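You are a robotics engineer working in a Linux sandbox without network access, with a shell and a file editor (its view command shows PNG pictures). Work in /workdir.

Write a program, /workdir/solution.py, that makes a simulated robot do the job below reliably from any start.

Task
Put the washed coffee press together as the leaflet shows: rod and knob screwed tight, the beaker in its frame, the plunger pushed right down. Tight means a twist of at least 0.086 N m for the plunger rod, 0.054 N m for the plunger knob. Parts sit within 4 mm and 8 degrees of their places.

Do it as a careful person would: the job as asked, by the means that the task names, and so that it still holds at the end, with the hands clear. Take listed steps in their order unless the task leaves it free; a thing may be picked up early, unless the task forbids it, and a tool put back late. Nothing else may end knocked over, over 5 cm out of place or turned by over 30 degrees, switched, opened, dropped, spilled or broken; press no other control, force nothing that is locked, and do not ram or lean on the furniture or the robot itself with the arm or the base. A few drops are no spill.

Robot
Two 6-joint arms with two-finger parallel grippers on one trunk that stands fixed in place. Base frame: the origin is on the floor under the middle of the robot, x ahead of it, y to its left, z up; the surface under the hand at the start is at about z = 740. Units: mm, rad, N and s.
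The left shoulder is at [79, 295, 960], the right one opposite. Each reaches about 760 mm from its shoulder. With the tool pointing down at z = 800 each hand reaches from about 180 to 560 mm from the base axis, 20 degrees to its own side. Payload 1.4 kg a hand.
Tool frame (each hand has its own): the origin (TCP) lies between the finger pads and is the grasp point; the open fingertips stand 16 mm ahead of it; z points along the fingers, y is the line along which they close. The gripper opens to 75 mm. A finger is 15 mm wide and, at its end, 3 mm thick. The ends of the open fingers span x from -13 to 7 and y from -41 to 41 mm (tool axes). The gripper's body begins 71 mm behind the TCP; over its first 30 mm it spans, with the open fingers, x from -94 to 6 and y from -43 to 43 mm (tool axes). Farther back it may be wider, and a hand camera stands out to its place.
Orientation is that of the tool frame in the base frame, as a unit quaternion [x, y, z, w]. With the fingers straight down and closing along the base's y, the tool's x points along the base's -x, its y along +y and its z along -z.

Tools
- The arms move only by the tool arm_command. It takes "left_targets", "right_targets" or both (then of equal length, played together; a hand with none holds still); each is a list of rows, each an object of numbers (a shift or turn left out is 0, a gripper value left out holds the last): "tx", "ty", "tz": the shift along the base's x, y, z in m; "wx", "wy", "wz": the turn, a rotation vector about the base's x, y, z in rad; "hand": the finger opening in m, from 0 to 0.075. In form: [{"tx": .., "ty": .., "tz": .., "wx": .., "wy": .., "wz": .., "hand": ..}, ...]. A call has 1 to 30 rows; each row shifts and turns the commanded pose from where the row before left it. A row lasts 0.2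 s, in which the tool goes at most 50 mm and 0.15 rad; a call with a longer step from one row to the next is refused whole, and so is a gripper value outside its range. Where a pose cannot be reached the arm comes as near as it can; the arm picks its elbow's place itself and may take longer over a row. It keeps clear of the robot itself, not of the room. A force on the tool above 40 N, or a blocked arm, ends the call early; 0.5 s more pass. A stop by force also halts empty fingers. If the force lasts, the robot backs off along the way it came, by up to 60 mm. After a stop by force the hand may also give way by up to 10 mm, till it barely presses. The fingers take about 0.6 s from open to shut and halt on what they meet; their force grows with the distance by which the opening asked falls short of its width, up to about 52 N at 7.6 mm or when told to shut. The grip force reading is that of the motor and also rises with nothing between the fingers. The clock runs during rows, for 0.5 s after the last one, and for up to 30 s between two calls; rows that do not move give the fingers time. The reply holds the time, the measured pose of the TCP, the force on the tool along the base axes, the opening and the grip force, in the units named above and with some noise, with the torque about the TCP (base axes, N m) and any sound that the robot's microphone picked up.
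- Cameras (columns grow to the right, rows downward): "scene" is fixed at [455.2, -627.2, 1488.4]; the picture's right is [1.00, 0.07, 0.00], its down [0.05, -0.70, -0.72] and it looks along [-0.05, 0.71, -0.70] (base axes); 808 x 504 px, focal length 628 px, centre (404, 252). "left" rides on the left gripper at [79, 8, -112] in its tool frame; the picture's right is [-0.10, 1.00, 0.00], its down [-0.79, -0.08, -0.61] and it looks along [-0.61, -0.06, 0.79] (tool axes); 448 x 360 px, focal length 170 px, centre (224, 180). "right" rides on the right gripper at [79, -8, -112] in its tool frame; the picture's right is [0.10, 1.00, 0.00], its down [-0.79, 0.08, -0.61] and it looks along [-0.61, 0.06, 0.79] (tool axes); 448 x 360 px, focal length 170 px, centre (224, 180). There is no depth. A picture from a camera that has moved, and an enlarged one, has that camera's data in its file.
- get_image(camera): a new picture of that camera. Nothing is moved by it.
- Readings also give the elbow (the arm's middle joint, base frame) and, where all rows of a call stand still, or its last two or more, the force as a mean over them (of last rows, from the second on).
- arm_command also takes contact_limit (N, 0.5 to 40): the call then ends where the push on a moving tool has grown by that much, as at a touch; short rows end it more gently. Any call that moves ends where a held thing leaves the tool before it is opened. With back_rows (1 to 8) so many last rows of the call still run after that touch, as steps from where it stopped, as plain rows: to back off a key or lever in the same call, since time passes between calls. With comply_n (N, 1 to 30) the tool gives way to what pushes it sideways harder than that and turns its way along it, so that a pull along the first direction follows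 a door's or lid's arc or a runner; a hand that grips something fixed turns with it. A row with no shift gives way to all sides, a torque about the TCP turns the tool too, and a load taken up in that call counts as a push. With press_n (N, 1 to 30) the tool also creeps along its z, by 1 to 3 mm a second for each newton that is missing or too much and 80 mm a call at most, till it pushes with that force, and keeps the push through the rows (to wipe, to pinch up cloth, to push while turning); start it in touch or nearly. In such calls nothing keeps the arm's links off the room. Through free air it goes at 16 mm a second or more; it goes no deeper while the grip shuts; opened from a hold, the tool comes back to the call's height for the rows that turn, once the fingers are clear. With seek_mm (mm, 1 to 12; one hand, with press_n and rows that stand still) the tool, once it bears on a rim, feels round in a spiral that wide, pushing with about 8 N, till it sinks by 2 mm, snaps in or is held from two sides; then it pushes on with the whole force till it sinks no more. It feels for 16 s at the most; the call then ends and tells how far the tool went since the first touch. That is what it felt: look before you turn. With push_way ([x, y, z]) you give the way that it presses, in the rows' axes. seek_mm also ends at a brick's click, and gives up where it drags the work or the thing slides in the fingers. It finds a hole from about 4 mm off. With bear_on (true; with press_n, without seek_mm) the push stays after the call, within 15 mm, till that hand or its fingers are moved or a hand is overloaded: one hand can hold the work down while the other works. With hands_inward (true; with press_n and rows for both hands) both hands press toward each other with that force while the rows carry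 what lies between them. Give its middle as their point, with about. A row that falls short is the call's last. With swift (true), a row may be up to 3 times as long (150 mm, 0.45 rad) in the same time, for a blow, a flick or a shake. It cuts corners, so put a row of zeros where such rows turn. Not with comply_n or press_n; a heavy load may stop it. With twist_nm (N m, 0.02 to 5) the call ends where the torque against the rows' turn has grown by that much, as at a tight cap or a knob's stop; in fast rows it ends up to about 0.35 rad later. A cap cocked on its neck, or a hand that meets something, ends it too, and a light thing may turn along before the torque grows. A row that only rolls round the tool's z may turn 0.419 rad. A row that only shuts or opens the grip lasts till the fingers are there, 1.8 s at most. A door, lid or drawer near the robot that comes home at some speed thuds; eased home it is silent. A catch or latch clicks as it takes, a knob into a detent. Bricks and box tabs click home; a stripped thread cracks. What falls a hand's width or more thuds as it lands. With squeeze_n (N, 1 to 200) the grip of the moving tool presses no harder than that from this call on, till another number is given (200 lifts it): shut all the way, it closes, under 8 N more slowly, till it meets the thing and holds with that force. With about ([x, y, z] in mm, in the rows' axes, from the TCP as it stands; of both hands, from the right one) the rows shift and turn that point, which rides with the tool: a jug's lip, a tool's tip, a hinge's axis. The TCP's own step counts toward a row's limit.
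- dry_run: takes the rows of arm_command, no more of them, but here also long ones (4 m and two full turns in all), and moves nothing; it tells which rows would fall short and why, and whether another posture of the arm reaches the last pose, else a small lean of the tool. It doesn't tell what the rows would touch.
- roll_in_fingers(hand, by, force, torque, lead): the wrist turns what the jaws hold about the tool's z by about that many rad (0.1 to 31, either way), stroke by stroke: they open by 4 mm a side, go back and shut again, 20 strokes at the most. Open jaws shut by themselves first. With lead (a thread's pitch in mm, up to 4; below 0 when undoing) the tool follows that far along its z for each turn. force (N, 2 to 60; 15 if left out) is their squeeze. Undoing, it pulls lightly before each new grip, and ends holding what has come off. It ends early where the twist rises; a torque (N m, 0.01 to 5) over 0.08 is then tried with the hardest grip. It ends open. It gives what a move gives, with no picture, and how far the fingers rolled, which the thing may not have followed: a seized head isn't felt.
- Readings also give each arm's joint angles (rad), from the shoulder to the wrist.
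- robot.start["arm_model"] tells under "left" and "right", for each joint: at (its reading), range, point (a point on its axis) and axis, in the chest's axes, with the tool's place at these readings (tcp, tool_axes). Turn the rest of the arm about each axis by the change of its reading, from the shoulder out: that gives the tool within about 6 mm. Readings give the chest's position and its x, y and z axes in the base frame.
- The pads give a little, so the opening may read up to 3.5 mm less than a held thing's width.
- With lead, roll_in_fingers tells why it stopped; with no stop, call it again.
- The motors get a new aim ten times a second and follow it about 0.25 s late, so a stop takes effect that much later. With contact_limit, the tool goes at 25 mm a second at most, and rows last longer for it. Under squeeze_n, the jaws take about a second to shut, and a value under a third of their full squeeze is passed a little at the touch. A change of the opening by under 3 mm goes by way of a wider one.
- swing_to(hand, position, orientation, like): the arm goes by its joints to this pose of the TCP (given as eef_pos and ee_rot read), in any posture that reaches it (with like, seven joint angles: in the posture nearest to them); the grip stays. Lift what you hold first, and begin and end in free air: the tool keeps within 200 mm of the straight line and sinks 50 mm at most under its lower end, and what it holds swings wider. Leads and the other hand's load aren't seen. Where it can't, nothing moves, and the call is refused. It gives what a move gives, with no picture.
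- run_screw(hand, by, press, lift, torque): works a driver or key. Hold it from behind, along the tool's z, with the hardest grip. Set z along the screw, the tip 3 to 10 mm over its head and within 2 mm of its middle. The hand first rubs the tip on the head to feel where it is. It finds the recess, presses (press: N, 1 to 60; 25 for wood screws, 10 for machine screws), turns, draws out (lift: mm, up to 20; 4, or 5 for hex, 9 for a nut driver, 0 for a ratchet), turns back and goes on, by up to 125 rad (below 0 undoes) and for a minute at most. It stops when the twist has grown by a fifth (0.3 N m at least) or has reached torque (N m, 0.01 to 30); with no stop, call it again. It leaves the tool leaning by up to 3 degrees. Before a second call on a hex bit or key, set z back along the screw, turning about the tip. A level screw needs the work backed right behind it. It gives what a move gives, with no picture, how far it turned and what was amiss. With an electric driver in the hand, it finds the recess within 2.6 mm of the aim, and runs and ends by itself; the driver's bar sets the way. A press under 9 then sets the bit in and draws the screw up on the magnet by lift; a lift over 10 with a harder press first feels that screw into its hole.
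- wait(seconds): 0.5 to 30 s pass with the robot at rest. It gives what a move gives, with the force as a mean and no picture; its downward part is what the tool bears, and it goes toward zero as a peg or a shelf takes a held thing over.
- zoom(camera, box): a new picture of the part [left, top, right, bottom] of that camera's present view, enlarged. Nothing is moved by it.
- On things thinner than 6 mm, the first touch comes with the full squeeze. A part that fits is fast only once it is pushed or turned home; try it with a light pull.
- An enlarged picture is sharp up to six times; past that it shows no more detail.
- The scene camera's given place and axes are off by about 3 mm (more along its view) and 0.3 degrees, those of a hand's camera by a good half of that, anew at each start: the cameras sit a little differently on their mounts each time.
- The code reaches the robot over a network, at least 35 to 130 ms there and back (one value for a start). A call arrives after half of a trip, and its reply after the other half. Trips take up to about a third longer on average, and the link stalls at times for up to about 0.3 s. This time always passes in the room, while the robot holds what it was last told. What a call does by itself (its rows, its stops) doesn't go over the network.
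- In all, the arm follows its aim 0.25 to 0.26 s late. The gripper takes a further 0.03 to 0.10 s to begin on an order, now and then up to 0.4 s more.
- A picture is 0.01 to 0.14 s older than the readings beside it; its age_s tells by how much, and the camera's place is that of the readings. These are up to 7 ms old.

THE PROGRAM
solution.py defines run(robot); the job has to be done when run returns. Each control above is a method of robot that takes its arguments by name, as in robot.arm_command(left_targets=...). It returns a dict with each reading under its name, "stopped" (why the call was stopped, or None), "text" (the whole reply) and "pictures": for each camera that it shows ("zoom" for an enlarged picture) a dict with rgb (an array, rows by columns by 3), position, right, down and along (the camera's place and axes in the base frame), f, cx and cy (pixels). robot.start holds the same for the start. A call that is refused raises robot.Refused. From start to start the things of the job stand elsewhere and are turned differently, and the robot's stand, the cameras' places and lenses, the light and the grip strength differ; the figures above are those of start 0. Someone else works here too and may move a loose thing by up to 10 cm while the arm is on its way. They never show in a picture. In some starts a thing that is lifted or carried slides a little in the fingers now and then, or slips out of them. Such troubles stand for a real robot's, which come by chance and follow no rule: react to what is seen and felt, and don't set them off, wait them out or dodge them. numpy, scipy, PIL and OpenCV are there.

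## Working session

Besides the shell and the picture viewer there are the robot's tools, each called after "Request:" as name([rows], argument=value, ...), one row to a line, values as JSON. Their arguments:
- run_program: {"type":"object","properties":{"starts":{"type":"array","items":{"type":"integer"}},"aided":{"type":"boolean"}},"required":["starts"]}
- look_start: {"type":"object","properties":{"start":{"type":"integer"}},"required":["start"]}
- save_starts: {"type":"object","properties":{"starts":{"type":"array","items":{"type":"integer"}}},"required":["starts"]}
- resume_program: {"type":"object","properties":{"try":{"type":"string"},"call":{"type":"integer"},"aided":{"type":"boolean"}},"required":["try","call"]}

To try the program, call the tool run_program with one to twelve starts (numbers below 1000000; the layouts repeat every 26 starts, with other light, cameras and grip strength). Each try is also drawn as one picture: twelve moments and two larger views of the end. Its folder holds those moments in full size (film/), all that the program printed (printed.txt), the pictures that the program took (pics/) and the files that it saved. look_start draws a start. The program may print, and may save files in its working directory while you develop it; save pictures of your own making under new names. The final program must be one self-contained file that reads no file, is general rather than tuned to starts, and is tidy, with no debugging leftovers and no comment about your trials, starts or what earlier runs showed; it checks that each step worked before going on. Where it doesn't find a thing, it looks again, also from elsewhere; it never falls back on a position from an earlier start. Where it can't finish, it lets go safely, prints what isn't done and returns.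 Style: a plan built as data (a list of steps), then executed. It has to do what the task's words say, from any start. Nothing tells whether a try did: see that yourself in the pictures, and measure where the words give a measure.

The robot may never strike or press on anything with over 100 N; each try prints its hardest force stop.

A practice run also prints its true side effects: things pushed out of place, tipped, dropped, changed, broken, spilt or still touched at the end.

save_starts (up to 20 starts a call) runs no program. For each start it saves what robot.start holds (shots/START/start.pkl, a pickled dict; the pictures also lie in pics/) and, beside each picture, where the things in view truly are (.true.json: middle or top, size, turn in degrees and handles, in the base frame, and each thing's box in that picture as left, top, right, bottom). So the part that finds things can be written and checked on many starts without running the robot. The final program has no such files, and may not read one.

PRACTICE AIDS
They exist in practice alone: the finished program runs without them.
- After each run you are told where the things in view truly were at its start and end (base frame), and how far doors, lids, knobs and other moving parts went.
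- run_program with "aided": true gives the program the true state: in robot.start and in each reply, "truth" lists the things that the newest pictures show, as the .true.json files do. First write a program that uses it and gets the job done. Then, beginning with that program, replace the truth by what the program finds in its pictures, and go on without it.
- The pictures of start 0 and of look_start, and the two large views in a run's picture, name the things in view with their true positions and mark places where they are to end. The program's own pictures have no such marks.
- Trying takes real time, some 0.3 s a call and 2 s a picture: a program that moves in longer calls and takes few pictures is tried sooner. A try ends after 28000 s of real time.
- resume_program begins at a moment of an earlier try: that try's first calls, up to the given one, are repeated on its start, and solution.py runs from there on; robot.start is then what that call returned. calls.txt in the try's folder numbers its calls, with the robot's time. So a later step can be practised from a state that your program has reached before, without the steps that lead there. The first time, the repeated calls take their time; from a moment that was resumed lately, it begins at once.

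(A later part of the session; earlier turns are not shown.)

```bash
cd /workdir; cat src/f_scene.py src/g_plan.py
```

```text
# ---------------------------------------------------------------- keeping track of the things

# The halves of a hand camera's picture that look past the fingers, the course (out, up) of the frame's handle,
# the corners of the area to search, and a grid on the table's plane.
TILES = ([20, 0, 244, 180], [204, 0, 428, 180])
HANDLE = ((48, 88), (56, 97), (66, 98), (73, 88), (75, 72), (75, 56))
REGION = np.array([[200, -480], [740, 480]])
CELLS = np.moveaxis(np.mgrid[140:740:6, -480:480:6, TABLE:TABLE + 1][..., 0], 0, -1)


class Scene:
    """Both arms, the things on the table, and the ways of looking at them."""

    def __init__(self, robot):
        self.robot, self.belief = robot, Belief()
        self.arms = [Arm(robot, side, self.belief) for side in ("left", "right")]
        self.things = {name: Thing(self.belief, name) for name in SHAPES}
        self.fixtures, self.wood = [], np.zeros(CELLS.shape[:2])

    def other(self, arm):
        return self.arms[arm is self.arms[0]]

    def standing(self, but=()):
        return [thing for thing in self.things.values() if thing.known and not thing.holder and thing not in but]

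    def snap(self, arm, box):
        picture = self.robot.zoom(camera=arm.side, box=[float(edge) for edge in box])["pictures"]["zoom"]
        return View(picture, arm.eye, arm.tone)

    def cover(self, thing):
        """A function that tells which points the hands or the other things hide from an eye."""
        hands = [(arm.opening, inv(arm.tool)) for arm in self.arms]
        others = [([(a, b, foot + low, foot + high) for shape, foot in other.stack for a, b, low, high in shape.solids],
                   inv(other.pose)) for other in self.things.values() if other.known and other is not thing]

        def hidden(points, eye):
            masks = [hidden_by_hand(opening, apply(back, points), apply(back, eye)) for opening, back in hands]
            masks += [hidden_by_solids(solids, apply(back, points), apply(back, eye), 0.4) for solids, back in others]
            return np.any(masks, 0)
        return hidden

    def doubt(self, arm, thing):
        """The covariance of a thing's pose against an arm's camera, and its deviation across the view."""
        jacobian = thing.jacobian() - arm.jacobian(thing.foot, of_camera=True)
        covariance = jacobian @ self.belief.covariance @ jacobian.T
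        middle = thing.point(thing.height / 2)
        ray = unit(middle - arm.eye[:3, 3])
        across = (np.eye(3) - np.outer(ray, ray)) @ np.c_[np.eye(3), np.cross(np.eye(3), middle - thing.foot).T]
        return covariance, np.sqrt(np.linalg.eigvalsh(across @ covariance @ across.T).max())

    def accept(self, arm, eye, thing, fit, limit=4.5):
        """Takes a fit, made from the camera pose eye, into the belief unless it is too far from what is expected."""
        middle = np.average(fit.points, axis=0, weights=fit.weights)
        ray, lean = middle - eye[:3, 3], 0.006 + 0.8 / max(np.ptp(fit.points @ fit.pose[:3, 2]), 25)
        flaws = np.c_[0.008 * np.r_[ray, 0, 0, 0], np.eye(6, 3) * (0.08 + 0.0004 * norm(ray)),
                      lean * np.r_[np.cross(np.eye(3), fit.pose[:3, 3] - middle).T, np.eye(3)],
                      np.r_[0, 0, 0, fit.pose[:3, 2]]]
        into = np.kron(np.eye(2), eye[:3, :3].T)
        noise, seen = into @ (fit.covariance + flaws @ flaws.T) @ into.T, inv(eye) @ fit.pose

        def model():
            jacobian = thing.jacobian() - arm.jacobian(thing.foot, of_camera=True)
            return difference(seen, inv(arm.eye) @ thing.pose), np.kron(np.eye(2), arm.eye[:3, :3].T) @ jacobian

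        if self.belief.surprise(model, noise) > limit:
            return False
        self.belief.update(model, noise)
        return True

    def track(self, arm, view, thing, least=0.32):
        """Measures a thing near its expected pose; tells whether at least that share of its outline shows there."""
        view.pose = arm.eye
        covariance, across = self.doubt(arm, thing)
        covariance = 4 * covariance + np.diag(spread(0.5, 0.5, 0.005) ** 2)
        hidden = self.cover(thing)
        fits = [view.fit(thing.stack, thing.pose, covariance, np.clip(2.5 * across, 0.8, 3), hidden)]
        if across > 1.5 or not fits[0] or fits[0].quality < 0.5:
            fits += [view.fit(thing.stack, frame(shift) @ thing.pose, covariance, 1.4, hidden)
                     for shift in view.shifts(thing.stack, thing.pose, across + 1, hidden, 2)]
        fits = sorted(filter(None, fits), key=lambda fit: -fit.quality)
        enough = max(np.interp(across, [3, 8], [least, least + 0.18]), 0.8 * fits[0].quality if fits else 0)
        return any(self.accept(arm, view.pose, thing, fit) for fit in fits if fit.quality > enough)

    def refit(self, arm, view, thing):
        """Searches a view for the other hand's load, which may have slid and turned between the pads."""
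        tool, hidden = thing.holder.tool, self.cover(thing)
        poses = [frame(-Z * drop) @ spun(thing.pose, tool[:3, 3], tool[:3, 1] * tilt)
                 for drop, tilt in product(np.arange(0, thing.height / 4, 14), np.linspace(-0.24, 0.24, 7))]
        fits = [view.fit(thing.stack, frame(shift) @ pose, np.diag(spread(6, 6, 0.05) ** 2), 2, hidden)
                for pose in poses for shift in view.shifts(thing.stack, pose, 5, hidden, 1)]
        fit = max(filter(None, fits), key=lambda fit: fit.quality, default=None)
        if not fit or fit.quality < (0.62 if thing.name == "beaker" else 0.75) * thing.shape.quality:
            return False
        self.belief.loosen(thing.index, difference(inv(tool) @ fit.pose, thing.local) * [1, 0, 1, 0, 1, 0])
        return self.accept(arm, view.pose, thing, fit)

    def search(self, view, thing, roam):
        """Likely poses of a standing thing in a view, within roam of its place, as (merit, fit)."""
        low, high = REGION
        if thing.known:
            low, high = np.maximum(low, thing.foot[:2] - roam), np.minimum(high, thing.foot[:2] + roam)
        hidden = self.cover(thing)
        shape, rise = thing.face
        for likeness, place in view.candidates(shape, TABLE + thing.rest + rise, low, high, 3):
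            place = place - Z * rise
            ray = place + Z * thing.height / 2 - view.eye
            fits = [view.fit(thing.stack, frame(place + ray * depth), np.diag(spread(20, 20, 0.03) ** 2), 3.5, hidden)
                    for depth in (0, -0.06, 0.06)]
            fit = max(filter(None, fits), key=lambda fit: fit.quality, default=None)
            if fit and fit.quality > 0.38:
                yield min(likeness, 1) * min(fit.quality / thing.shape.quality, 1.05), fit

    def spot(self, arm, view, things, roam=np.inf):
        """Searches a view for things, the best matches first, and gives those that it found.

        Each sighting adds to a thing's merit; a match elsewhere counts only if it has more merit than that.
        """
        view.pose, found = arm.eye, []
        finds = [(merit - 0.2 * (thing.name == "beaker"), merit, thing, fit)
                 for thing in things for merit, fit in self.search(view, thing, roam) if merit > 0.68]
        for _, merit, thing, fit in sorted(finds, key=lambda find: -find[0]):
            place = apply(arm.eye @ inv(view.pose), fit.pose[:3, 3])
            rivals = [other for other in self.standing([thing]) if not (thing.fallen or other.fallen)
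                      and norm((other.foot - place)[:2]) < 0.8 * (other.shape.radius + thing.shape.radius)]
            if thing in found or any(other in found or other.merit > merit for other in rivals):
                continue
            if thing.known and self.accept(arm, view.pose, thing, fit):
                thing.merit += merit
            elif merit > thing.merit and self.adopt(arm, view.pose, thing, fit, place):
                thing.merit = merit
            else:
                continue
            found.append(thing)
            for other in rivals:
                other.known, other.merit = False, 0.0
        return found

    def adopt(self, arm, eye, thing, fit, place):
        """Takes a fit as a thing's new place, if the thing can stand there at the size that it shows."""
        before = self.belief.mean.copy(), self.belief.covariance.copy(), thing.axes, thing.known
        thing.stand(place, 60)
        if self.accept(arm, eye, thing, fit):
            thing.handle = None
            return True
        self.belief.mean, self.belief.covariance, thing.axes, thing.known = before
        return False

    def find_handle(self, view):
        """Finds which way the frame's black handle points, if the view shows it."""
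        holder = self.things["frame"]
        angles = np.linspace(0, 2 * np.pi, 120, endpoint=False)
        headings = np.c_[np.cos(angles), np.sin(angles), 0 * angles]
        points = holder.foot + np.array([headings * out + Z * up for out, up in HANDLE]).transpose(1, 0, 2)
        seen = ~self.cover(holder)(points.reshape(-1, 3), view.eye).reshape(points.shape[:2])
        score = (view.sample(view.dark, view.project(points)) * seen).mean(1)
        score = (score + np.roll(score, 1) + np.roll(score, -1)) / 3
        if score.max() > 0.6:
            holder.handle = headings[score.argmax()]

    def note_wood(self, view):
        """Lets a view vote for the cells of the table's plane that it shows as wood, and against the others."""
        pixels = view.project(CELLS)
        self.wood += (view.sample(view.inside, pixels) > 0.99) * np.where(view.sample(view.cool, pixels) < 0.07, 1, -3)

    def table(self):
        """The outline of as much of the table as has been seen."""
        return cv2.convexHull(np.float32(CELLS[cv2.erode(np.uint8(self.wood > 0), np.ones((3, 3))) > 0, :2]))

    def window(self, arm, things, margin, near=None, span=45):
        """The part of an arm's picture that shows the things, or what of them is within span of the point near."""
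        back, low, high = inv(arm.eye), [], []
        for thing in things:
            balls = thing.balls(thing.pose)
            if near is not None:
                distance = norm(balls[:, :3] - near, axis=1)
                balls = balls[distance < max(span, distance.min() + 28)]
            local = apply(back, balls[:, :3])
            depth = np.maximum(local[:, 2:], 20)
            pixels = arm.size / 2 + arm.focal * local[:, :2] / depth
            room = arm.focal * (balls[:, 3:] + margin + 2 * self.doubt(arm, thing)[1]) / depth * 1.2
            low.append((pixels - room).min(0))
            high.append((pixels + room).max(0))
        low, high = np.clip(np.min(low, 0), 0, arm.size), np.clip(np.max(high, 0), 0, arm.size)
        half = arm.size / 2 * np.clip(((high - low) / arm.size).max(), 1 / 6, 1)
        centre = np.clip((low + high) / 2, half, arm.size - half)
        return np.r_[centre - half, centre + half]

    def look(self, arm, *things, **part):
        """Measures things in one enlarged picture; tells for each whether it was seen."""
        view = self.snap(arm, self.window(arm, things, 3, **part))

        def search(thing):
            if thing.holder:
                return thing.holder is not arm and self.refit(arm, view, thing)
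            return self.doubt(arm, thing)[1] > 2 and bool(self.spot(arm, view, [thing], 25))
        return [self.track(arm, view, thing) or search(thing) for thing in things]

    def orient(self, arm, target):
        """Lets a camera that has just come measure the whole of a target and the things round it."""
        around = [thing for thing in self.standing() if norm(thing.foot - target.foot) < 170]
        view = self.snap(arm, self.window(arm, around if self.doubt(arm, target)[1] > 3 else [target], 0))
        for thing in sorted(around, key=lambda thing: -thing.shape.quality):
            self.track(arm, view, thing)


# ---------------------------------------------------------------- choosing poses and ways

def gap_to_columns(balls, columns):
    """The least clearance between balls (x, y, z, radius) and upright cylinders (x, y, radius, top)."""
    if not len(columns) or not len(balls):
        return np.inf
    out = norm(balls[:, None, :2] - columns[:, :2], axis=2) - columns[:, 2]
    up = balls[:, 2:3] - columns[:, 3]
    return (np.hypot(np.maximum(out, 0), np.maximum(up, 0)) + np.minimum(np.maximum(out, up), 0) - balls[:, 3:]).min()


def gap_to_trunk(balls):
    """The least clearance from the robot's beam, its shoulders and its mast."""
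    x, y, z, radius = balls.T
    gaps = np.array([np.maximum(x - 157, z - 880), np.maximum(x - 125, z - 1030), np.hypot(x, y) - 100])
    return (gaps - radius).min()


def lifted(tool, height, back=0.0):
    """A tool pose raised, and drawn back against its heading."""
    return frame(Z * height - back * np.cross(tool[:3, 1], Z)) @ tool


class Planner(Scene):
    """Finds poses and ways that keep the arms clear of the things and of each other."""

    def gauge(self, arm, opening, touching=(), load=None, alone=False, sink=0.0):
        """A function that gives an arm's least clearance at true joint angles.

        The fingers and the load (a thing and its pose in the hand) may meet the things in touching, and then
        the table and the fixtures too. With alone, the other arm is taken to be out of the way; with sink, to be
        about to come down that far.
        """
        others = [column for thing in self.standing(touching) for column in thing.columns()]
        near = [column for thing in touching if not thing.holder for column in thing.columns()]
        handles = [column for thing in self.standing() for column in thing.handle_columns()]
        loose = others + ([] if touching else self.fixtures)
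        for_links, for_fingers = np.array(others + near + handles + self.fixtures), np.array(loose + handles)
        for_load = np.array(loose + [column for thing in self.standing(touching) for column in thing.handle_columns()])
        other = self.other(arm)
        facing = np.vstack(other.balls(other.home if alone else other.true_angles, other.opening)[:2])
        if other.held and not alone:
            facing = np.vstack([facing, other.held.balls(other.held.pose)])
        if sink:
            facing = np.vstack([facing, facing - [0, 0, sink, 0]])
        carried = np.zeros((0, 4))
        if load:
            thing, pose = load
            carried = np.vstack([thing.balls(pose @ frame(-Z * drop)) for drop in {0, GRIPS[thing.name].slack}])

        def gap(angles):
            links, fingers, tool = arm.balls(angles, opening)
            cargo = np.c_[apply(tool, carried[:, :3]), carried[:, 3]]
            both = np.vstack([links, fingers, cargo])
            low = links if touching else both
            apart = norm(both[:, None, :3] - facing[:, :3], axis=2) - both[:, 3:] - facing[:, 3]
            return min(gap_to_columns(links, for_links), gap_to_columns(fingers, for_fingers),
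                       gap_to_columns(cargo, for_load), gap_to_trunk(both[6:]),
                       (low[:, 2] - low[:, 3]).min() - TABLE, apart.min() - 10)
        return gap

    @staticmethod
    def strain(angles):
        """How awkward joint angles are."""
        return (0.3 * angles[5] ** 2 + angles[4] ** 2 + 2 * max(0, 1.1 - angles[2]) ** 2
                + 4 * max(0, abs(angles[3]) - 1.15) ** 2)

    def stance(self, arm, tool, centre, gap, shifts):
        """The best turn of a tool pose about the upright through centre, as (cost, pose); no pose if none fits.

        The pose must also fit when it is lifted and drawn back by each of the shifts.
        """
        best = np.inf, None
        for swing in np.linspace(-1.5, 1.5, 21):
            pose = arm.swung(tool, centre, swing)
            path = [arm.solve(lifted(pose, *shift), 0.05) for shift in [(0, 0), *shifts]]
            if any(angles is None for angles in path) or max(map(self.strain, path)) > best[0]:
                continue
            room = min(map(gap, path))
            cost = max(map(self.strain, path)) + 12 / max(room, 1)
            if room > 3 and cost < best[0]:
                best = cost, pose
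        return best

    @staticmethod
    def sweep(arm, tool, centre, gap, swing):
        """The swings, leftmost and rightmost, to which a tool pose can turn from a swing and keep clear."""
        ends = []
        for step in (0.2, -0.2):
            end = swing
            while abs(end + step) < 1.65:
                angles = arm.solve(arm.swung(tool, centre, end + step), 0.06)
                if angles is None or angles[2] < 0.8 or gap(angles) < 8:
                    break
                end += step
            ends.append(end)
        return ends

    @staticmethod
    def raised(arm, pose, height):
        """The pose lifted to a height, and drawn towards the shoulder as far as it must be to be reached."""
        pose = lifted(pose, max(0, height - pose[2, 3]))
        inward = unit((arm.base - pose[:3, 3]) * [1, 1, 0])
        for shift in range(0, 200, 10):
            for lean in (0, 0.15, 0.3):
                nearer = moved(pose, np.r_[inward * shift, np.cross(Z, inward) * lean * (shift > 0)])
                if arm.solve(nearer, 0.03) is not None:
                    return nearer
        return pose

    @staticmethod
    def exits(arm, angles, gap):
        """The three roomiest short ways, as true joint angles, that lead out of a tight place."""
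        found, height = [], Posture(arm.base, angles).tool[2, 3]
        for step in product((-.5, -.25, 0, .25, .5), *[(-.2, 0, .2)] * 3, [0], [0]):
            way = np.linspace(angles, angles + step, 9)
            if np.all((way[-1] > LOWEST) & (way[-1] < HIGHEST)) and Posture(arm.base, way[-1]).tool[2, 3] > height - 30:
                rooms = np.array([gap(between) for between in way])
                if rooms.min() > min(rooms[0], 8) - 3:
                    found.append((min(rooms[1:].min(), 20) + min(rooms[-1], 60) / 3 - 5 * norm(step), list(way)))
        return [way for _, way in sorted(found, key=lambda option: -option[0])[:3]]

    def bridge(self, arm, first, last, gap):
        """True joint angles that lead up, across and down from the first to the last, or None."""
        ends = [Posture(arm.base, angles).tool for angles in (first, last)]
        floor, best = min(gap(first), gap(last), 15) - 4, (8, None)
        for height in (0, 860, 910, 960, 1010, 1060, 1110) if arm.held else (930, 980, 1030, 1080, 1120, 0):
            up, down = (arm.line(pose, self.raised(arm, pose, height), 25) for pose in ends)
            if up is None or down is None:
                continue
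            count = int(max(abs(down[-1] - up[-1]) / [.06, .06, .07, .1, .1, .12])) + 2
            across = list(np.linspace(up[-1], down[-1], count + 1)[1:])
            room = min(map(gap, across))
            if room > best[0] and min(map(gap, up + down)) > floor:
                best = room, up + across + down[-2::-1]
                if room > 35:
                    break
        return best[1]

    def route(self, arm, goal):
        """True joint angles that lead clear of everything to a tool pose, or None."""
        gap = self.gauge(arm, arm.opening, load=arm.held and (arm.held, arm.held.local))
        end = arm.solve(goal, -0.06)
        if end is None:
            return None

        def ends():
            yield [arm.true_angles], [end]
            outs, backs = ([[angles], *self.exits(arm, angles, gap)] for angles in (arm.true_angles, end))
            yield from islice(product(outs, backs), 1, None)

        for out, back in ends():
            between = self.bridge(arm, out[-1], back[-1], gap)
            if between:
                return out[1:] + between + back[::-1]

    def travel(self, arm, goal):
        path = self.route(arm, goal)
        if path is None:
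            self.retire(self.other(arm))
            path = self.route(arm, goal)
        if path is None:
            raise Trouble(f"no free way for the {arm.side} arm")
        arm.follow(path)
        arm.anchor()

    def retire(self, arm):
        """Takes an arm back to its own side."""
        if abs(arm.true_angles - arm.home).max() > 0.15:
            path = self.route(arm, Posture(arm.base, arm.home).tool)
            if path is None:
                raise Trouble(f"no free way back for the {arm.side} arm")
            arm.follow(path)

    def lookout(self, arm, points, things, across=None, tilts=(0.55, 0.75, 0.95, 1.15, 1.3)):
        """A tool pose from which an arm's camera sees points on the things, if it can be at right angles to across."""
        centre, other = points.mean(0), self.other(arm)
        gap, back = self.gauge(arm, arm.opening, sink=45), inv(other.tool)
        solids = [([x, y, 0], [(0, radius, 0, top)]) for thing in self.standing(things) for x, y, radius, top in
                  thing.columns() + thing.handle_columns()]
        radial, best = np.arctan2(*(centre - arm.base)[1::-1]), (np.inf, None)
        for swing, tilt, distance in product(np.linspace(-1.2, 1.2, 13), tilts, (200, 240, 290, 350)):
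            axes = pointing(centre, radial + swing, tilt)[:3, :3]
            sight = axes @ unit(Z - 0.1 * X)
            eye = centre - sight * distance
            pose = frame(eye - axes @ arm.lens[:3, 3], axes)
            angles = arm.solve(pose, 0.05)
            if angles is None:
                continue
            cost = distance / 200 + 0.3 * self.strain(angles) + 4 * (tilt - 0.8) ** 2
            if across is not None:
                cost += 3 * (unit(sight[:2]) @ unit(across[:2])) ** 2
            if cost < best[0]:
                hidden = [hidden_by_hand(other.opening, apply(back, points), apply(back, eye))]
                hidden += [hidden_by_solids(solid, points - origin, eye - origin, 3) for origin, solid in solids]
                room = gap(angles)
                cost += 4 * np.any(hidden, 0).mean() + 15 / max(room, 1)
                if room > 20 and cost < best[0]:
                    best = cost, pose
        if best[1] is None:
            raise Trouble(f"the {arm.side} camera finds no place to look from")
        return best[1]

    def free_place(self, thing):
        """A place among the parts that is roomy, well in from the table's edge and near both arms."""
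        columns = [column for other in self.standing([thing]) for column in other.columns() + other.handle_columns()]
        columns = np.array(columns + self.fixtures)
        table, among = self.table(), cv2.convexHull(np.float32([other.foot[:2] for other in self.standing()]))
        grid = product(range(250, 600, 8), range(-300, 301, 8))
        places = np.array([thing.foot[:2], *(spot for spot in grid if cv2.pointPolygonTest(among, spot, True) > -50)])
        inland = np.array([cv2.pointPolygonTest(table, tuple(place), True) for place in places])
        gaps = norm(places[:, None] - columns[:, :2], axis=2) - columns[:, 2]
        crowding = np.maximum(np.where(columns[:, 3] > TABLE + 50, 100, 60) - gaps, 0).max(1)
        reach = np.array([norm(places - arm.base[:2], axis=1) for arm in self.arms]).max(0)
        cost = norm(np.maximum([crowding / 20, (reach - 440) / 30, (65 - inland) / 12], 0), axis=0) ** 2
        cost += 100 * (gaps.min(1) < 42)
        cost[0] -= 0.7
        return np.r_[places[cost.argmin()], TABLE]
```

```bash
cd /workdir; sed -n 1,310p src/h_job.py
```

```text
# ---------------------------------------------------------------- handling the parts

@dataclass
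class Grip:
    """How a part is held: at which height and how far ahead of the TCP, how wide it is at most there, how hard.

    The hand leans by one of the tilts, and comes and goes the way (up, back). The part can slide down between the
    fingers by slack and still be held.
    """
    height: float
    ahead: float
    width: float
    force: float
    opening: float = OPEN
    tilts: tuple = (0.26, 0.4, 0.55, 0.7, 0.1)
    way: tuple = (1, 0)
    slack: float = 0.0

    def clear(self, distance):
        return distance * np.array(self.way)


@dataclass
class Fitting:
    """How a part goes onto another; heights are on the axis of that other one.

    The part's entry, a height on its own axis, is lined up with the mouth within tolerance and dipped in.
    The hand then slides it further or screws it down, bearing on it with push, and its foot ends at seat.
    The cameras take in span round the mouth.
    """
    part: str
    onto: str
    mouth: float
    seat: float
    dip: float
    tolerance: float
    entry: float = 0.0
    slide: float = 0.0
    push: float = 0.0
    span: float = 45.0


GRIPS = {
    "cross plate": Grip(12.5, 10, 8, 25, opening=34),
    "mesh disc": Grip(0.5, 9, 60.6, 15),
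    "spring plate": Grip(1.5, 9, 60, 15),
    "rod": Grip(128, 2, 6, 200, opening=30),
    "lid": Grip(32, 9, 19.3, 25, opening=44, tilts=(0.4, 0.55, 0.26, 0.7)),
    "knob": Grip(12.5, 8, 26.6, 35, opening=52),
    "plunger": Grip(160.5, 5, 26.6, 200, opening=52, tilts=(0.55, 0.7, 0.4, 0.9, 1.1, 1.25)),
    "beaker": Grip(74, 9, 65.8, 35, tilts=(1.22, 1.18, 1.26), way=(0, 1), slack=40),
    "hanging plunger": Grip(122, 9, 71, 35, way=(0, 1), slack=15),
}
# Where a hand goes to look over the table: x, y towards its own side, z, heading and tilt.
SURVEY = ((310, 140, 1010, -0.2, 0.3), (340, 200, 1010, -0.3, 0.75), (480, 130, 1080, -0.4, 0.6),
          (320, 260, 1000, 0.2, 0.45), (330, 60, 980, -0.5, 0.6), (480, 300, 1080, 0, 0.6),
          (400, 230, 980, -0.7, 0.5), (260, 200, 980, -0.5, 0.1))


class Job(Planner):
    """The steps of the job."""

    def __init__(self, robot):
        super().__init__(robot)
        self.mishaps, self.strokes = (Trouble, robot.Refused, np.linalg.LinAlgError), {}
        self.plunger_parts, self.plunger_in = {}, False

    def seek(self, things, enough, roam):
        """Looks over the table from one place after another till all the things have been seen well enough.

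        At first they are sought within roam of where they were, then everywhere.
        """
        holder = self.things["frame"]
        for round_, (x, y, z, yaw, tilt) in enumerate(SURVEY):
            for arm in self.arms:
                if arm.held or all(thing.merit > enough for thing in things) and holder.handle is not None:
                    continue
                self.retire(self.other(arm))
                self.travel(arm, pointing([x, y * arm.outward, z], yaw * arm.outward, tilt))
                for box in TILES:
                    view = self.snap(arm, box)
                    for thing in self.standing():
                        self.track(arm, view, thing)
                    self.spot(arm, view, [thing for thing in things if thing.merit > enough], 70)
                    doubtful = [thing for thing in things if thing.merit <= enough]
                    self.spot(arm, view, doubtful, roam if round_ < 3 else np.inf)
                    view.pose = arm.eye
                    self.note_wood(view)
                    if holder.known and holder.handle is None:
                        self.find_handle(view)
        missing = [thing.name for thing in things if not thing.known]
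        if missing:
            raise Trouble("could not find the " + ", the ".join(missing))

    def pair(self, fit):
        return self.things[fit.part], self.things[fit.onto]

    # ---- taking and leaving

    @staticmethod
    def lies_flat(thing):
        """Whether a thing lies so low that only the very fingertips can take it."""
        return GRIPS[thing.name].height < 5 and thing.foot[2] < TABLE + 13

    def grasp(self, thing, foot, tilt):
        """A tool pose that holds the thing, were its foot there; it is still to be turned about the upright."""
        grip = GRIPS[thing.name]
        return pointing(foot + Z * grip.height, 0, tilt) @ frame(-Z * (15 if self.lies_flat(thing) else grip.ahead))

    def delivery(self, arm, thing, tool, goal, near, slide):
        """The best turn, as (cost, pose), of a tool pose that holds a thing at the goal, slides it and leaves it."""
        grip = GRIPS[thing.name]
        gap = self.gauge(arm, grip.width + 10, [thing, *near], (thing, inv(tool) @ frame(goal)), alone=True)
        return self.stance(arm, tool, goal, gap, [(30 + grip.slack, 0), (-slide, 0), grip.clear(45) - [slide, 0]])

    def choose_grasp(self, thing, goal, near, slide):
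        """The arm and tool pose that best take the thing, and then can put its foot at the goal."""
        grip, best = GRIPS[thing.name], (np.inf, None, None)
        for arm, (rank, tilt) in product(self.arms, enumerate(grip.tilts)):
            if arm.held or 0.3 * rank > best[0]:
                continue
            gap = self.gauge(arm, grip.opening, [thing, thing.base or thing], alone=True)
            tool = self.grasp(thing, thing.foot, tilt)
            cost, pose = self.stance(arm, tool, thing.foot, gap, [(30, 0), grip.clear(55)])
            if cost + 0.3 * rank < best[0]:
                cost += 0.3 * rank + self.delivery(arm, thing, self.grasp(thing, goal, tilt), goal, near, slide)[0]
                best = min(best, (cost, arm, pose), key=lambda choice: choice[0])
        if best[1] is None:
            raise Trouble(f"no way to take the {thing.name}")
        return best[1:]

    def relocate(self, arm, thing):
        """Searches, from where an arm is, for a thing that is not where it was."""
        thing.merit = 0.0
        self.belief.loosen(thing.index, spread(4, 0, 0))
        self.belief.loosen(arm.play, 2 * PLAY)
        view = self.snap(arm, [74, 0, 374, 241])
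        if not (self.track(arm, view, thing) or self.spot(arm, view, [thing], 130)):
            raise Trouble(f"the {thing.name} is not where it was")

    def pick(self, thing, goal, near=(), slide=0.0):
        """Takes a thing up so that it can be brought to the goal; gives the arm that holds it."""
        grip = GRIPS[thing.name]
        for _ in range(4):
            if thing.holder:
                break
            arm, pose = self.choose_grasp(thing, goal, near, slide)
            offset = inv(frame(thing.foot)) @ pose
            self.retire(self.other(arm))
            self.travel(arm, lifted(pose, *grip.clear(55)))
            arm.grip(grip.opening)
            if not self.look(arm, thing)[0] or norm(difference(frame(thing.foot) @ offset, pose)) > 20:
                self.relocate(arm, thing)
                continue
            arm.glide(lifted(frame(thing.foot) @ offset, *grip.clear(12 + 20 * grip.way[1])))
            if self.look(arm, thing)[0]:
                self.close_on(arm, thing, frame(thing.foot) @ offset)
            if not thing.holder:
                arm.grip(grip.opening)
                arm.glide(lifted(frame(thing.foot) @ offset, *grip.clear(55)))
        if not thing.holder:
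            raise Trouble(f"could not take the {thing.name}")
        return thing.holder

    def close_on(self, arm, thing, pose):
        """Goes to a tool pose, shuts the fingers on a thing and lifts it, if they hold it."""
        grip = GRIPS[thing.name]
        arm.reach(lifted(pose, 4 * self.lies_flat(thing)))
        if self.lies_flat(thing):
            arm.glide(pose, 3, push=3, touch=True)
        arm.grip(0, grip.force)
        if self.between(arm, thing):
            local, thing.origin = inv(arm.tool) @ thing.pose, thing.foot
            local[1, 3] -= apply(local, Z * grip.height)[1]
            thing.put(local, [1.5, 0.8, 1.5, 0.02, 0.05, 0.02], arm)
            arm.held = thing
            arm.glide(lifted(arm.tool, 30), 6)
            self.check_hold(arm)

    @staticmethod
    def between(arm, thing):
        """Whether the fingers stand as wide as the thing."""
        return -4.8 < arm.opening - GRIPS[thing.name].width < 0

    def check_hold(self, arm):
        if not self.between(arm, arm.held):
            raise Trouble(f"the {arm.held.name} is out of the hand")

    def release(self, arm):
        arm.send([arm.rest()])
        arm.grip(min(GRIPS[arm.held.name].width + 18, OPEN))
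        arm.held.rest, arm.held.fallen, arm.held = 0.0, False, None

    @staticmethod
    def upright(arm):
        """The tool pose that stands an arm's load upright on its foot."""
        return spun(arm.tool, arm.held.foot, lean_between(arm.held.axis, Z))

    def carry(self, arm, goal, near=(), slide=0.0):
        """Brings an arm's load, upright, to a little above the place where its foot is to be."""
        thing = arm.held
        self.retire(self.other(arm))
        tool = frame(goal - thing.foot) @ self.upright(arm)
        pose = self.delivery(arm, thing, tool, goal, near, slide)[1]
        if pose is None:
            raise Trouble(f"no way to bring the {thing.name} to its place")
        self.travel(arm, lifted(pose, 30 + GRIPS[thing.name].slack))

    def lower(self, arm, place, push=0.0):
        """Takes an arm's load down, upright, till its foot is at a place; the push sets in on the way."""
        thing = arm.held
        path = arm.line(arm.tool, frame(place - thing.foot) @ self.upright(arm), 5)
        if path is None:
            raise Trouble(f"the {arm.side} arm cannot lower the {thing.name}")
        arm.follow(path, np.linspace(0, push, len(path)), touch=True)

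    def set_down(self, arm, place, slide=0.0):
        """Stands an arm's load at a place; the hand goes on down by slide before it lets go."""
        thing = arm.held
        self.carry(arm, place, slide=slide)
        self.look(arm, thing)
        self.lower(arm, place - Z * (2 + slide))
        place = thing.foot
        self.release(arm)
        thing.stand(place, 2, thing)
        arm.glide(lifted(arm.tool, *GRIPS[thing.name].clear(45)))
        if not self.look(arm, thing)[0]:
            raise Trouble(f"the {thing.name} does not stand where it was put")

    # ---- putting one part on another

    def watch(self, arm, target, fit, covered=False):
        """Measures an arm's load and its target with both cameras; a covered target need not show."""
        thing, eyes = arm.held, (self.other(arm), arm)
        for span in (fit.span, 200, 200):
            seen = np.any([self.look(eye, target, thing, near=target.point(fit.mouth), span=span) for eye in eyes], 0)
            self.check_hold(arm)
            if seen[1] and (seen[0] or covered):
                return
            self.belief.loosen(target.index, spread(3, 0, 0) * ~seen[0])
            self.belief.loosen(thing.index, spread(3, 3, 0.1) * ~seen[1])
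        raise Trouble(f"lost sight of the {(target if seen[1] else thing).name}")

    def align(self, arm, target, fit, hover=9.0):
        """Holds the load so that the shoulder alone can take its entry to the mouth; gives how far it is above."""
        thing = arm.held
        for _ in range(12):
            self.watch(arm, target, fit)
            point, goal = thing.point(fit.entry), target.point(fit.mouth)
            way, lean = arm.posture.jacobian(point)[:3, 1], lean_between(thing.axis, target.axis)
            above = (point - goal)[2]
            miss = norm(point - goal - way * above / way[2])
            if norm(lean) > 0.04 or miss > 5 or not 3 < above < hover + 7:
                arm.glide(frame(goal + way * hover / way[2] - point) @ spun(arm.tool, point, lean), 6)
            elif miss > fit.tolerance:
                arm.trim(point, goal, way, fit.tolerance / 2)
            else:
                return above
        raise Trouble(f"could not line the {thing.name} up")

    def entered(self, arm, target, fit):
        """Whether the entry of an arm's load is seen to be dipped into the target's mouth."""
        thing = arm.held
        self.belief.loosen(target.index, spread(2, 0, 0))
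        self.belief.loosen(thing.index, [0.5, 0.2, 0.5, 0.01, 0.03, 0.01])
        self.watch(arm, target, fit, covered=True)
        offset = thing.point(fit.entry) - target.point(fit.mouth)
        inside = offset[2] < -0.6 * fit.dip and norm(offset[:2]) < 28 and thing.axis[2] > 0.985
        if inside:
            target.stand(thing.point(fit.entry), 1.5, thing)
        return inside

    def post(self, watcher, target, height, across=None):
        """Brings a camera to where it sees a target's axis about a height."""
        around = 8 * np.array([0 * X, X, -X, Y, -Y])
        points = np.vstack([target.point(height + up) + around for up in (-8, 0, 10, 25)])
        self.travel(watcher, self.lookout(watcher, points, [target], across))

    def present(self, thing, target, fit):
        """Holds a thing over its target, with the other hand's camera looking on; gives the arm that holds it."""
        arm = self.pick(thing, target.point(fit.mouth - fit.entry), [target], fit.slide)
        watcher = self.other(arm)
        self.carry(arm, target.point(fit.mouth - fit.entry), [target], fit.slide)
        self.look(arm, thing, target)
        self.post(watcher, target, fit.mouth, target.foot - arm.eye[:3, 3])
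        self.orient(watcher, target)
        if GRIPS[thing.name].slack:
            self.look(watcher, thing)
        return arm

    def dip(self, arm, target, fit):
        """Lines an arm's load up and dips its entry into the target's mouth."""
        descent = self.align(arm, target, fit) + fit.dip + 3
        arm.descend(arm.held.point(fit.entry), descent)

    def insert(self, fit):
        """Takes a part and dips it onto or into its target till it is seen to be in; gives the arm that holds it."""
        thing, target = self.pair(fit)
        arm = self.present(thing, target, fit)
        tries = (lambda: self.dip(arm, target, fit), lambda: arm.descend(thing.point(fit.entry), 6),
                 lambda: arm.wiggle(thing.point(fit.entry), 3))
        for _ in range(4):
            for move in tries:
                move()
                if self.entered(arm, target, fit):
                    return arm
            arm.glide(lifted(arm.tool, 14), 6)
        raise Trouble(f"the {thing.name} does not go onto the {target.name}")

    def slide(self, arm, base, fit):
```

```bash
cd /workdir; sed -n 310,600p src/h_job.py; cat src/z_run.py
```

```text
    def slide(self, arm, base, fit):
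        """Takes a load that has entered its base on down, harder if it sticks; the base centres itself on it."""
        thing, end = arm.held, fit.mouth - fit.entry - fit.slide
        for force in (fit.push, 1.5 * fit.push + 3, 2 * fit.push + 4):
            with suppress(Trouble):
                self.lower(arm, base.point(end), force)
            base.stand(thing.foot, 2, thing)
            if (thing.foot - base.foot)[2] < end + 3 + 5 * (fit.push == 0) or not self.between(arm, thing):
                break

    def leave(self, arm, base, level):
        """Lets a part go on its base and draws the hand off."""
        thing = arm.held
        self.release(arm)
        thing.mount(base, level, 2)
        arm.glide(lifted(arm.tool, *GRIPS[thing.name].clear(max(45, base.point(base.height + 35)[2] - arm.tool[2, 3]))))

    def measure(self, eyes, thing, doubt):
        """Measures the level at which a thing sits on its base; tells whether it was seen."""
        base = thing.base
        base.stand(base.foot, 2, base)
        thing.mount(base, thing.level, doubt)
        seen = np.any([self.look(eye, base, thing, near=thing.foot, span=2.5 * base.height) for eye in eyes], 0)[1]
        thing.level = (thing.foot - base.foot)[2]
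        return seen

    def confirm(self, fit, leeway=2.5):
        """Makes sure, if need be from other places, that a part is down at its seat, and adds it to its base."""
        thing, base = self.pair(fit)
        for watcher in (None, *self.arms):
            if watcher:
                self.retire(self.other(watcher))
                self.post(watcher, base, fit.seat + thing.height / 2)
            thing.level = fit.seat
            eyes = [eye for eye in self.arms if norm(eye.eye[:3, 3] - thing.point(thing.height)) < 400]
            if eyes and self.measure(eyes, thing, leeway) and thing.level < fit.seat + leeway:
                return thing.merge(fit.seat)
        raise Trouble(f"the {thing.name} is not seen to be down on the {base.name}")

    @staticmethod
    def stroke(arm, path, push):
        """Turns through true joint angles, pushing down harder towards the end; gives the twist there."""
        arm.send(arm.leads(path, np.interp(np.arange(len(path))[::-1], [3, 7], [push, 7])), swift=True)
        twist = arm.twist
        arm.send([arm.rest()])
        return twist

    def hangs(self, arm, base, level):
        """Whether a base is seen to hang from an arm's load, whose foot is at that level on it."""
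        thing, place = arm.held, base.foot
        for doubt in (1, 2.5):
            deviation = spread(doubt + 0.015 * level, 1.5, 0.02 * doubt)
            base.put(thing.pose @ frame(-Z * level), deviation, like=thing.jacobian())
            view = self.snap(arm, self.window(arm, [base], 3))
            self.track(arm, view, thing)
            if self.track(arm, view, base, 0.34 if "lid" in base.parts else 0.26):
                return True
        base.stand(place, 6)
        return False

    def carry_hanging(self, arm, base, level):
        """Brings a base that hangs from an arm's load to a little above a free place."""
        thing, own, place = arm.held, arm.held.parts, self.free_place(base)
        thing.parts, base.known = {**own, **{name: foot - level for name, foot in base.parts.items()}}, False
        try:
            self.carry(arm, place + Z * level)
        finally:
            thing.parts = own

    def choose_winding(self, thing, base):
        """The arm and tool pose that turn a thing on its base with the longest strokes."""
        best = 0.0, None, None
        for tilt, arm in product((0.26, 0.4, 0.55, 0.7), self.arms):
            gap = self.gauge(arm, GRIPS[thing.name].width + 18, [thing, base], alone=True)
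            pose = self.stance(arm, self.grasp(thing, thing.foot, tilt), thing.foot, gap, [(45, 0)])[1]
            if pose is not None:
                angle = np.ptp(self.sweep(arm, pose, thing.foot, gap, arm.swing(pose, thing.foot)))
                at_hand = norm(arm.tool[:3, 3] - pose[:3, 3]) < 80
                best = max(best, (angle - tilt + 0.3 * at_hand, arm, pose), key=lambda way: way[0])
        if best[1] is None:
            raise Trouble(f"no way to turn the {thing.name}")
        return best[1:]

    # ---- the steps; each can be taken up again after a mishap

    def survey(self):
        """Finds all the parts; their places tell where the drying board lies and the leaflet leans behind them."""
        self.seek(list(self.things.values()), 1.4, np.inf)
        mesh, rod = (self.things[name].foot for name in ("mesh disc", "rod"))
        self.fixtures = [(*place[:2], 62, TABLE + 8) for place in np.linspace(mesh, rod, 4)]
        self.fixtures += [(*self.things[name].foot[:2], 26, TABLE + 18) for name in ("mesh disc", "spring plate")]
        rear = unit((rod - mesh)[:2])
        last = max((thing.foot[:2] for thing in self.standing()), key=rear.dot)
        self.fixtures += [(*(last + rear * (2000 + back)), 2000, TABLE + top)
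                          for back, top in ((80, 90), (130, 180), (180, 270))]

    def make_room(self):
        """Stands the cross plate where both hands can work on it."""
        base = self.things["cross plate"]
        place = self.free_place(base)
        if base.holder or base.fallen or norm(place - base.foot) > 1:
            self.set_down(self.pick(base, place), place)

    def stack(self, fit):
        """Puts a part onto or into another, takes it down as far as the hand can go, and lets it settle."""
        thing, base = self.pair(fit)
        if not thing.holder and norm((thing.foot - base.foot)[:2]) < 5:
            thing.mount(base, fit.seat, 2)
        if not thing.base:
            arm = self.insert(fit)
            if fit.slide:
                self.slide(arm, base, fit)
                if (thing.point(fit.entry) - base.foot)[2] > fit.mouth - 20:
                    raise Trouble(f"the {thing.name} sticks at the mouth of the {base.name}")
            self.leave(arm, base, fit.seat)
        self.confirm(fit)

    def start_thread(self, fit):
        """Sets a part on its thread, turns it back and then forward, tries it with a light pull, and lets it go."""
        (thing, base), level = self.pair(fit), fit.mouth - fit.dip
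        if thing.base:
            return
        arm = thing.holder
        if arm and self.hangs(arm, base, level):
            self.carry_hanging(arm, base, level)
        else:
            arm = self.present(thing, base, fit)
            self.dip(arm, base, fit)
            self.retire(self.other(arm))
            tool, centre, gap = self.upright(arm), thing.foot, self.gauge(arm, arm.opening + 18, [thing, base])
            first, last = self.sweep(arm, tool, centre, gap, arm.swing(tool, centre))
            last = np.clip(first - 1.2, last, arm.swing(tool, centre))
            arm.follow(arm.arc(tool, centre, min(first, last + 1.6)), 3, touch=True)
            self.stroke(arm, arm.arc(tool, centre, last), 7)
            arm.glide(lifted(arm.tool, 25), 6)
            if not self.hangs(arm, base, level):
                raise Trouble(f"the {thing.name} has not caught the thread")
        self.lower(arm, np.r_[thing.foot[:2], TABLE + level - 2])
        base.stand(thing.foot, 3, thing)
        self.leave(arm, base, level)

    def tighten(self, fit, tight, slips=np.inf):
        """Screws a part down, stroke by stroke, till it is at its seat and the twist has grown well beyond tight.

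        A part that a later step will tighten further is left when the fingers have slipped on it so many times there.
        """
        (thing, base), grip, strokes = self.pair(fit), GRIPS[fit.part], self.strokes.setdefault(fit.part, [])
        thing.mount(base, thing.level, 1.5)
        arm, pose = self.choose_winding(thing, base)
        offset, middle = inv(frame(thing.foot)) @ pose, arm.swing(pose, thing.foot)
        self.retire(self.other(arm))
        self.travel(arm, lifted(pose, 40))
        arm.grip(grip.width + 18)
        if not self.measure([arm], thing, 1.5):
            raise Trouble(f"the {thing.name} is not seen on its thread")
        arm.glide(frame(thing.foot) @ offset)
        while len(strokes) < 60:
            gap = self.gauge(arm, arm.opening, [thing, base])
            first, last = self.sweep(arm, frame(thing.foot) @ offset, thing.foot, gap, middle)
            arm.follow(arm.arc(frame(thing.foot) @ offset, thing.foot, first), swift=True)
            if not (self.measure([arm], thing, 1) or self.measure([arm], thing, 2)):
                raise Trouble(f"the {thing.name} is not seen on its thread")
            pose = arm.swung(frame(thing.foot) @ offset, thing.foot, first)
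            if norm(difference(pose, arm.tool)[:3]) > 2.5:
                arm.reach(pose, 2.5)
            arm.grip(0, grip.force)
            if not self.between(arm, thing):
                raise Trouble(f"the fingers missed the {thing.name}")
            path = arm.arc(arm.tool, thing.point(grip.height), last)
            strokes.append((thing.level, self.stroke(arm, path, fit.push)))
            arm.grip(grip.width + 18)
            levels, twists = np.transpose(strokes)
            rises = np.sort(twists[levels < fit.seat + 1.5] - np.median(twists[:6]))
            if len(rises) > slips or len(rises) > 1 and rises[-2:].mean() > 1.25 * tight:
                arm.follow(arm.arc(frame(thing.foot) @ offset, thing.foot, middle), swift=True)
                arm.glide(lifted(arm.tool, 40))
                return self.confirm(fit)
        raise Trouble(f"the {thing.name} does not get tight")

    def sink_plunger(self, fit):
        """Puts the plunger into the beaker and pushes it to the bottom; the lid stays behind on the rim."""
        plunger, beaker = self.pair(fit)
        plunger.name = "plunger"
        if not plunger.base:
            self.insert(fit)
            self.plunger_parts = plunger.parts
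            plunger.base, plunger.parts = beaker, {name: plunger.parts[name] for name in ("rod", "knob")}
            beaker.parts["lid"] = fit.mouth - 12.5
        elif not plunger.holder:
            plunger.mount(beaker, plunger.level, 3)
            self.pick(plunger, beaker.point(fit.seat), [beaker])
        arm = plunger.holder
        self.slide(arm, beaker, fit)
        self.leave(arm, beaker, fit.seat)
        self.confirm(fit)
        self.plunger_in = True

    def seat_beaker(self, fit, plunger_fit):
        """Stands the beaker in its frame; a plunger that has come out of it on the way is first put back."""
        if not self.plunger_in:
            self.sink_plunger(plunger_fit)
        self.stack(fit)

    def withdraw(self):
        """Takes both hands clear of the work."""
        for arm in sorted(self.arms, key=lambda arm: -arm.tool[2, 3]):
            self.retire(arm)

    # ---- when a step goes wrong

    def lose_beaker(self, arm):
        """Notes that the beaker has slid from under the lid, by which the fingers are left holding the plunger."""
        beaker, plunger, grip = arm.held, self.things["cross plate"], GRIPS["hanging plunger"]
        plunger.name, plunger.base, plunger.parts = "hanging plunger", None, self.plunger_parts
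        plunger.put(inv(arm.tool) @ frame(apply(arm.tool, Z * grip.ahead) - Z * grip.height), spread(4, 4, 0.1), arm)
        arm.held, self.plunger_in, beaker.parts, beaker.fallen = plunger, False, {"beaker": 0.0}, True
        beaker.stand(beaker.origin, 30)

    def get_clear(self, arm):
        """Finds out what a hand still holds, and lifts it off the work."""
        arm.send([arm.rest()] * 3)
        thing = arm.held
        if thing and arm.opening < GRIPS[thing.name].width / 2:
            arm.held, thing.rest, thing.fallen = None, thing.shape.rest / 3, True
            thing.stand(thing.foot, 30)
        if not arm.held:
            arm.grip(min(arm.opening + 18, OPEN))
        for _ in range(3):
            if arm.held or self.gauge(arm, arm.opening)(arm.true_angles) < 40:
                arm.glide(lifted(arm.tool, 14), 6, touch=True)
        if arm.held and thing.name == "beaker" and not any(self.look(arm, thing)[0] for _ in range(2)):
            self.lose_beaker(arm)

    def recover(self):
        """Takes both hands clear, and looks again where everything stands."""
        for arm in self.arms:
            with suppress(*self.mishaps):
                self.get_clear(arm)
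        for thing in self.standing():
            if thing.base:
                thing.merge(thing.level)
        if self.fixtures:
            loose = [thing for thing in self.things.values() if not thing.holder and not thing.base]
            for thing in loose:
                thing.merit = 0.0
            self.seek(loose, 0.6, 130)

    def put_back(self):
        """Puts down what has slid in the fingers, or may have slid far, so that it can be gripped anew."""
        for arm in self.arms:
            name = arm.held and arm.held.name
            if name == "beaker":
                self.set_down(arm, arm.held.origin)
            elif name == "hanging plunger":
                self.set_down(arm, self.free_place(arm.held), 45)
            elif name and not self.between(arm, arm.held):
                self.set_down(arm, self.free_place(arm.held))

    def attempt(self, step, arguments):
        """Does a step, anew if it goes wrong; gives what was wrong the last time if it never works."""
        for _ in range(6):
            try:
                return step(self, *arguments)
            except self.mishaps as mishap:
                reason = str(mishap)
            for remedy in (self.recover, self.put_back):
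                with suppress(*self.mishaps):
                    remedy()
        return reason

    def give_up(self):
        """Puts down what the hands hold, where there is room or where it was or right below, and takes them clear."""
        for arm, back in product(self.arms, (False, True)):
            with suppress(*self.mishaps):
                if arm.held:
                    self.set_down(arm, arm.held.origin if back else self.free_place(arm.held))
        for arm in self.arms:
            with suppress(*self.mishaps):
                if arm.held:
                    self.lower(arm, np.r_[arm.held.foot[:2], TABLE])
                    self.release(arm)
        with suppress(*self.mishaps):
            self.withdraw()

# ---------------------------------------------------------------- the plan

MESH = Fitting("mesh disc", "cross plate", mouth=18, seat=2.1, dip=6, tolerance=0.5)
SPRING = Fitting("spring plate", "cross plate", mouth=18, seat=3.2, dip=6, tolerance=0.5)
ROD = Fitting("rod", "cross plate", mouth=18, seat=7, dip=5, tolerance=0.45, push=15)
LID = Fitting("lid", "cross plate", mouth=155, seat=12, dip=10, tolerance=0.5, entry=20, slide=88, span=200)
KNOB = Fitting("knob", "cross plate", mouth=155, seat=148, dip=2.5, tolerance=0.45, push=21, span=70)
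PLUNGER = Fitting("cross plate", "beaker", mouth=118.5, seat=3, dip=8, tolerance=0.7, slide=115, push=10)
BEAKER = Fitting("beaker", "frame", mouth=73, seat=5.5, dip=8, tolerance=0.6, slide=63, push=4)

PLAN = [
    ("find the parts", Job.survey),
    ("stand the cross plate within reach of both hands", Job.make_room),
    ("lay the mesh disc on the cross plate", Job.stack, MESH),
    ("lay the spring plate on the mesh disc", Job.stack, SPRING),
    ("set the rod on its thread", Job.start_thread, ROD),
    ("screw the rod tight", Job.tighten, ROD, 0.086, 7),
    ("slide the lid onto the rod", Job.stack, LID),
    ("set the knob on its thread", Job.start_thread, KNOB),
    ("screw the knob tight, and by it the rod once more", Job.tighten, KNOB, 0.086),
    ("push the plunger right down in the beaker", Job.sink_plunger, PLUNGER),
    ("stand the beaker in its frame", Job.seat_beaker, BEAKER, PLUNGER),
    ("take the hands clear", Job.withdraw),
]


def run(robot):
    job = Job(robot)
    for number, (_, step, *arguments) in enumerate(PLAN):
        reason = job.attempt(step, arguments)
        if reason:
            job.give_up()
            print(f"Stopped: {reason}. Not done: " + "; ".join(label for label, *_ in PLAN[number:]) + ".")
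            return
    print("The coffee press is put together.")
```

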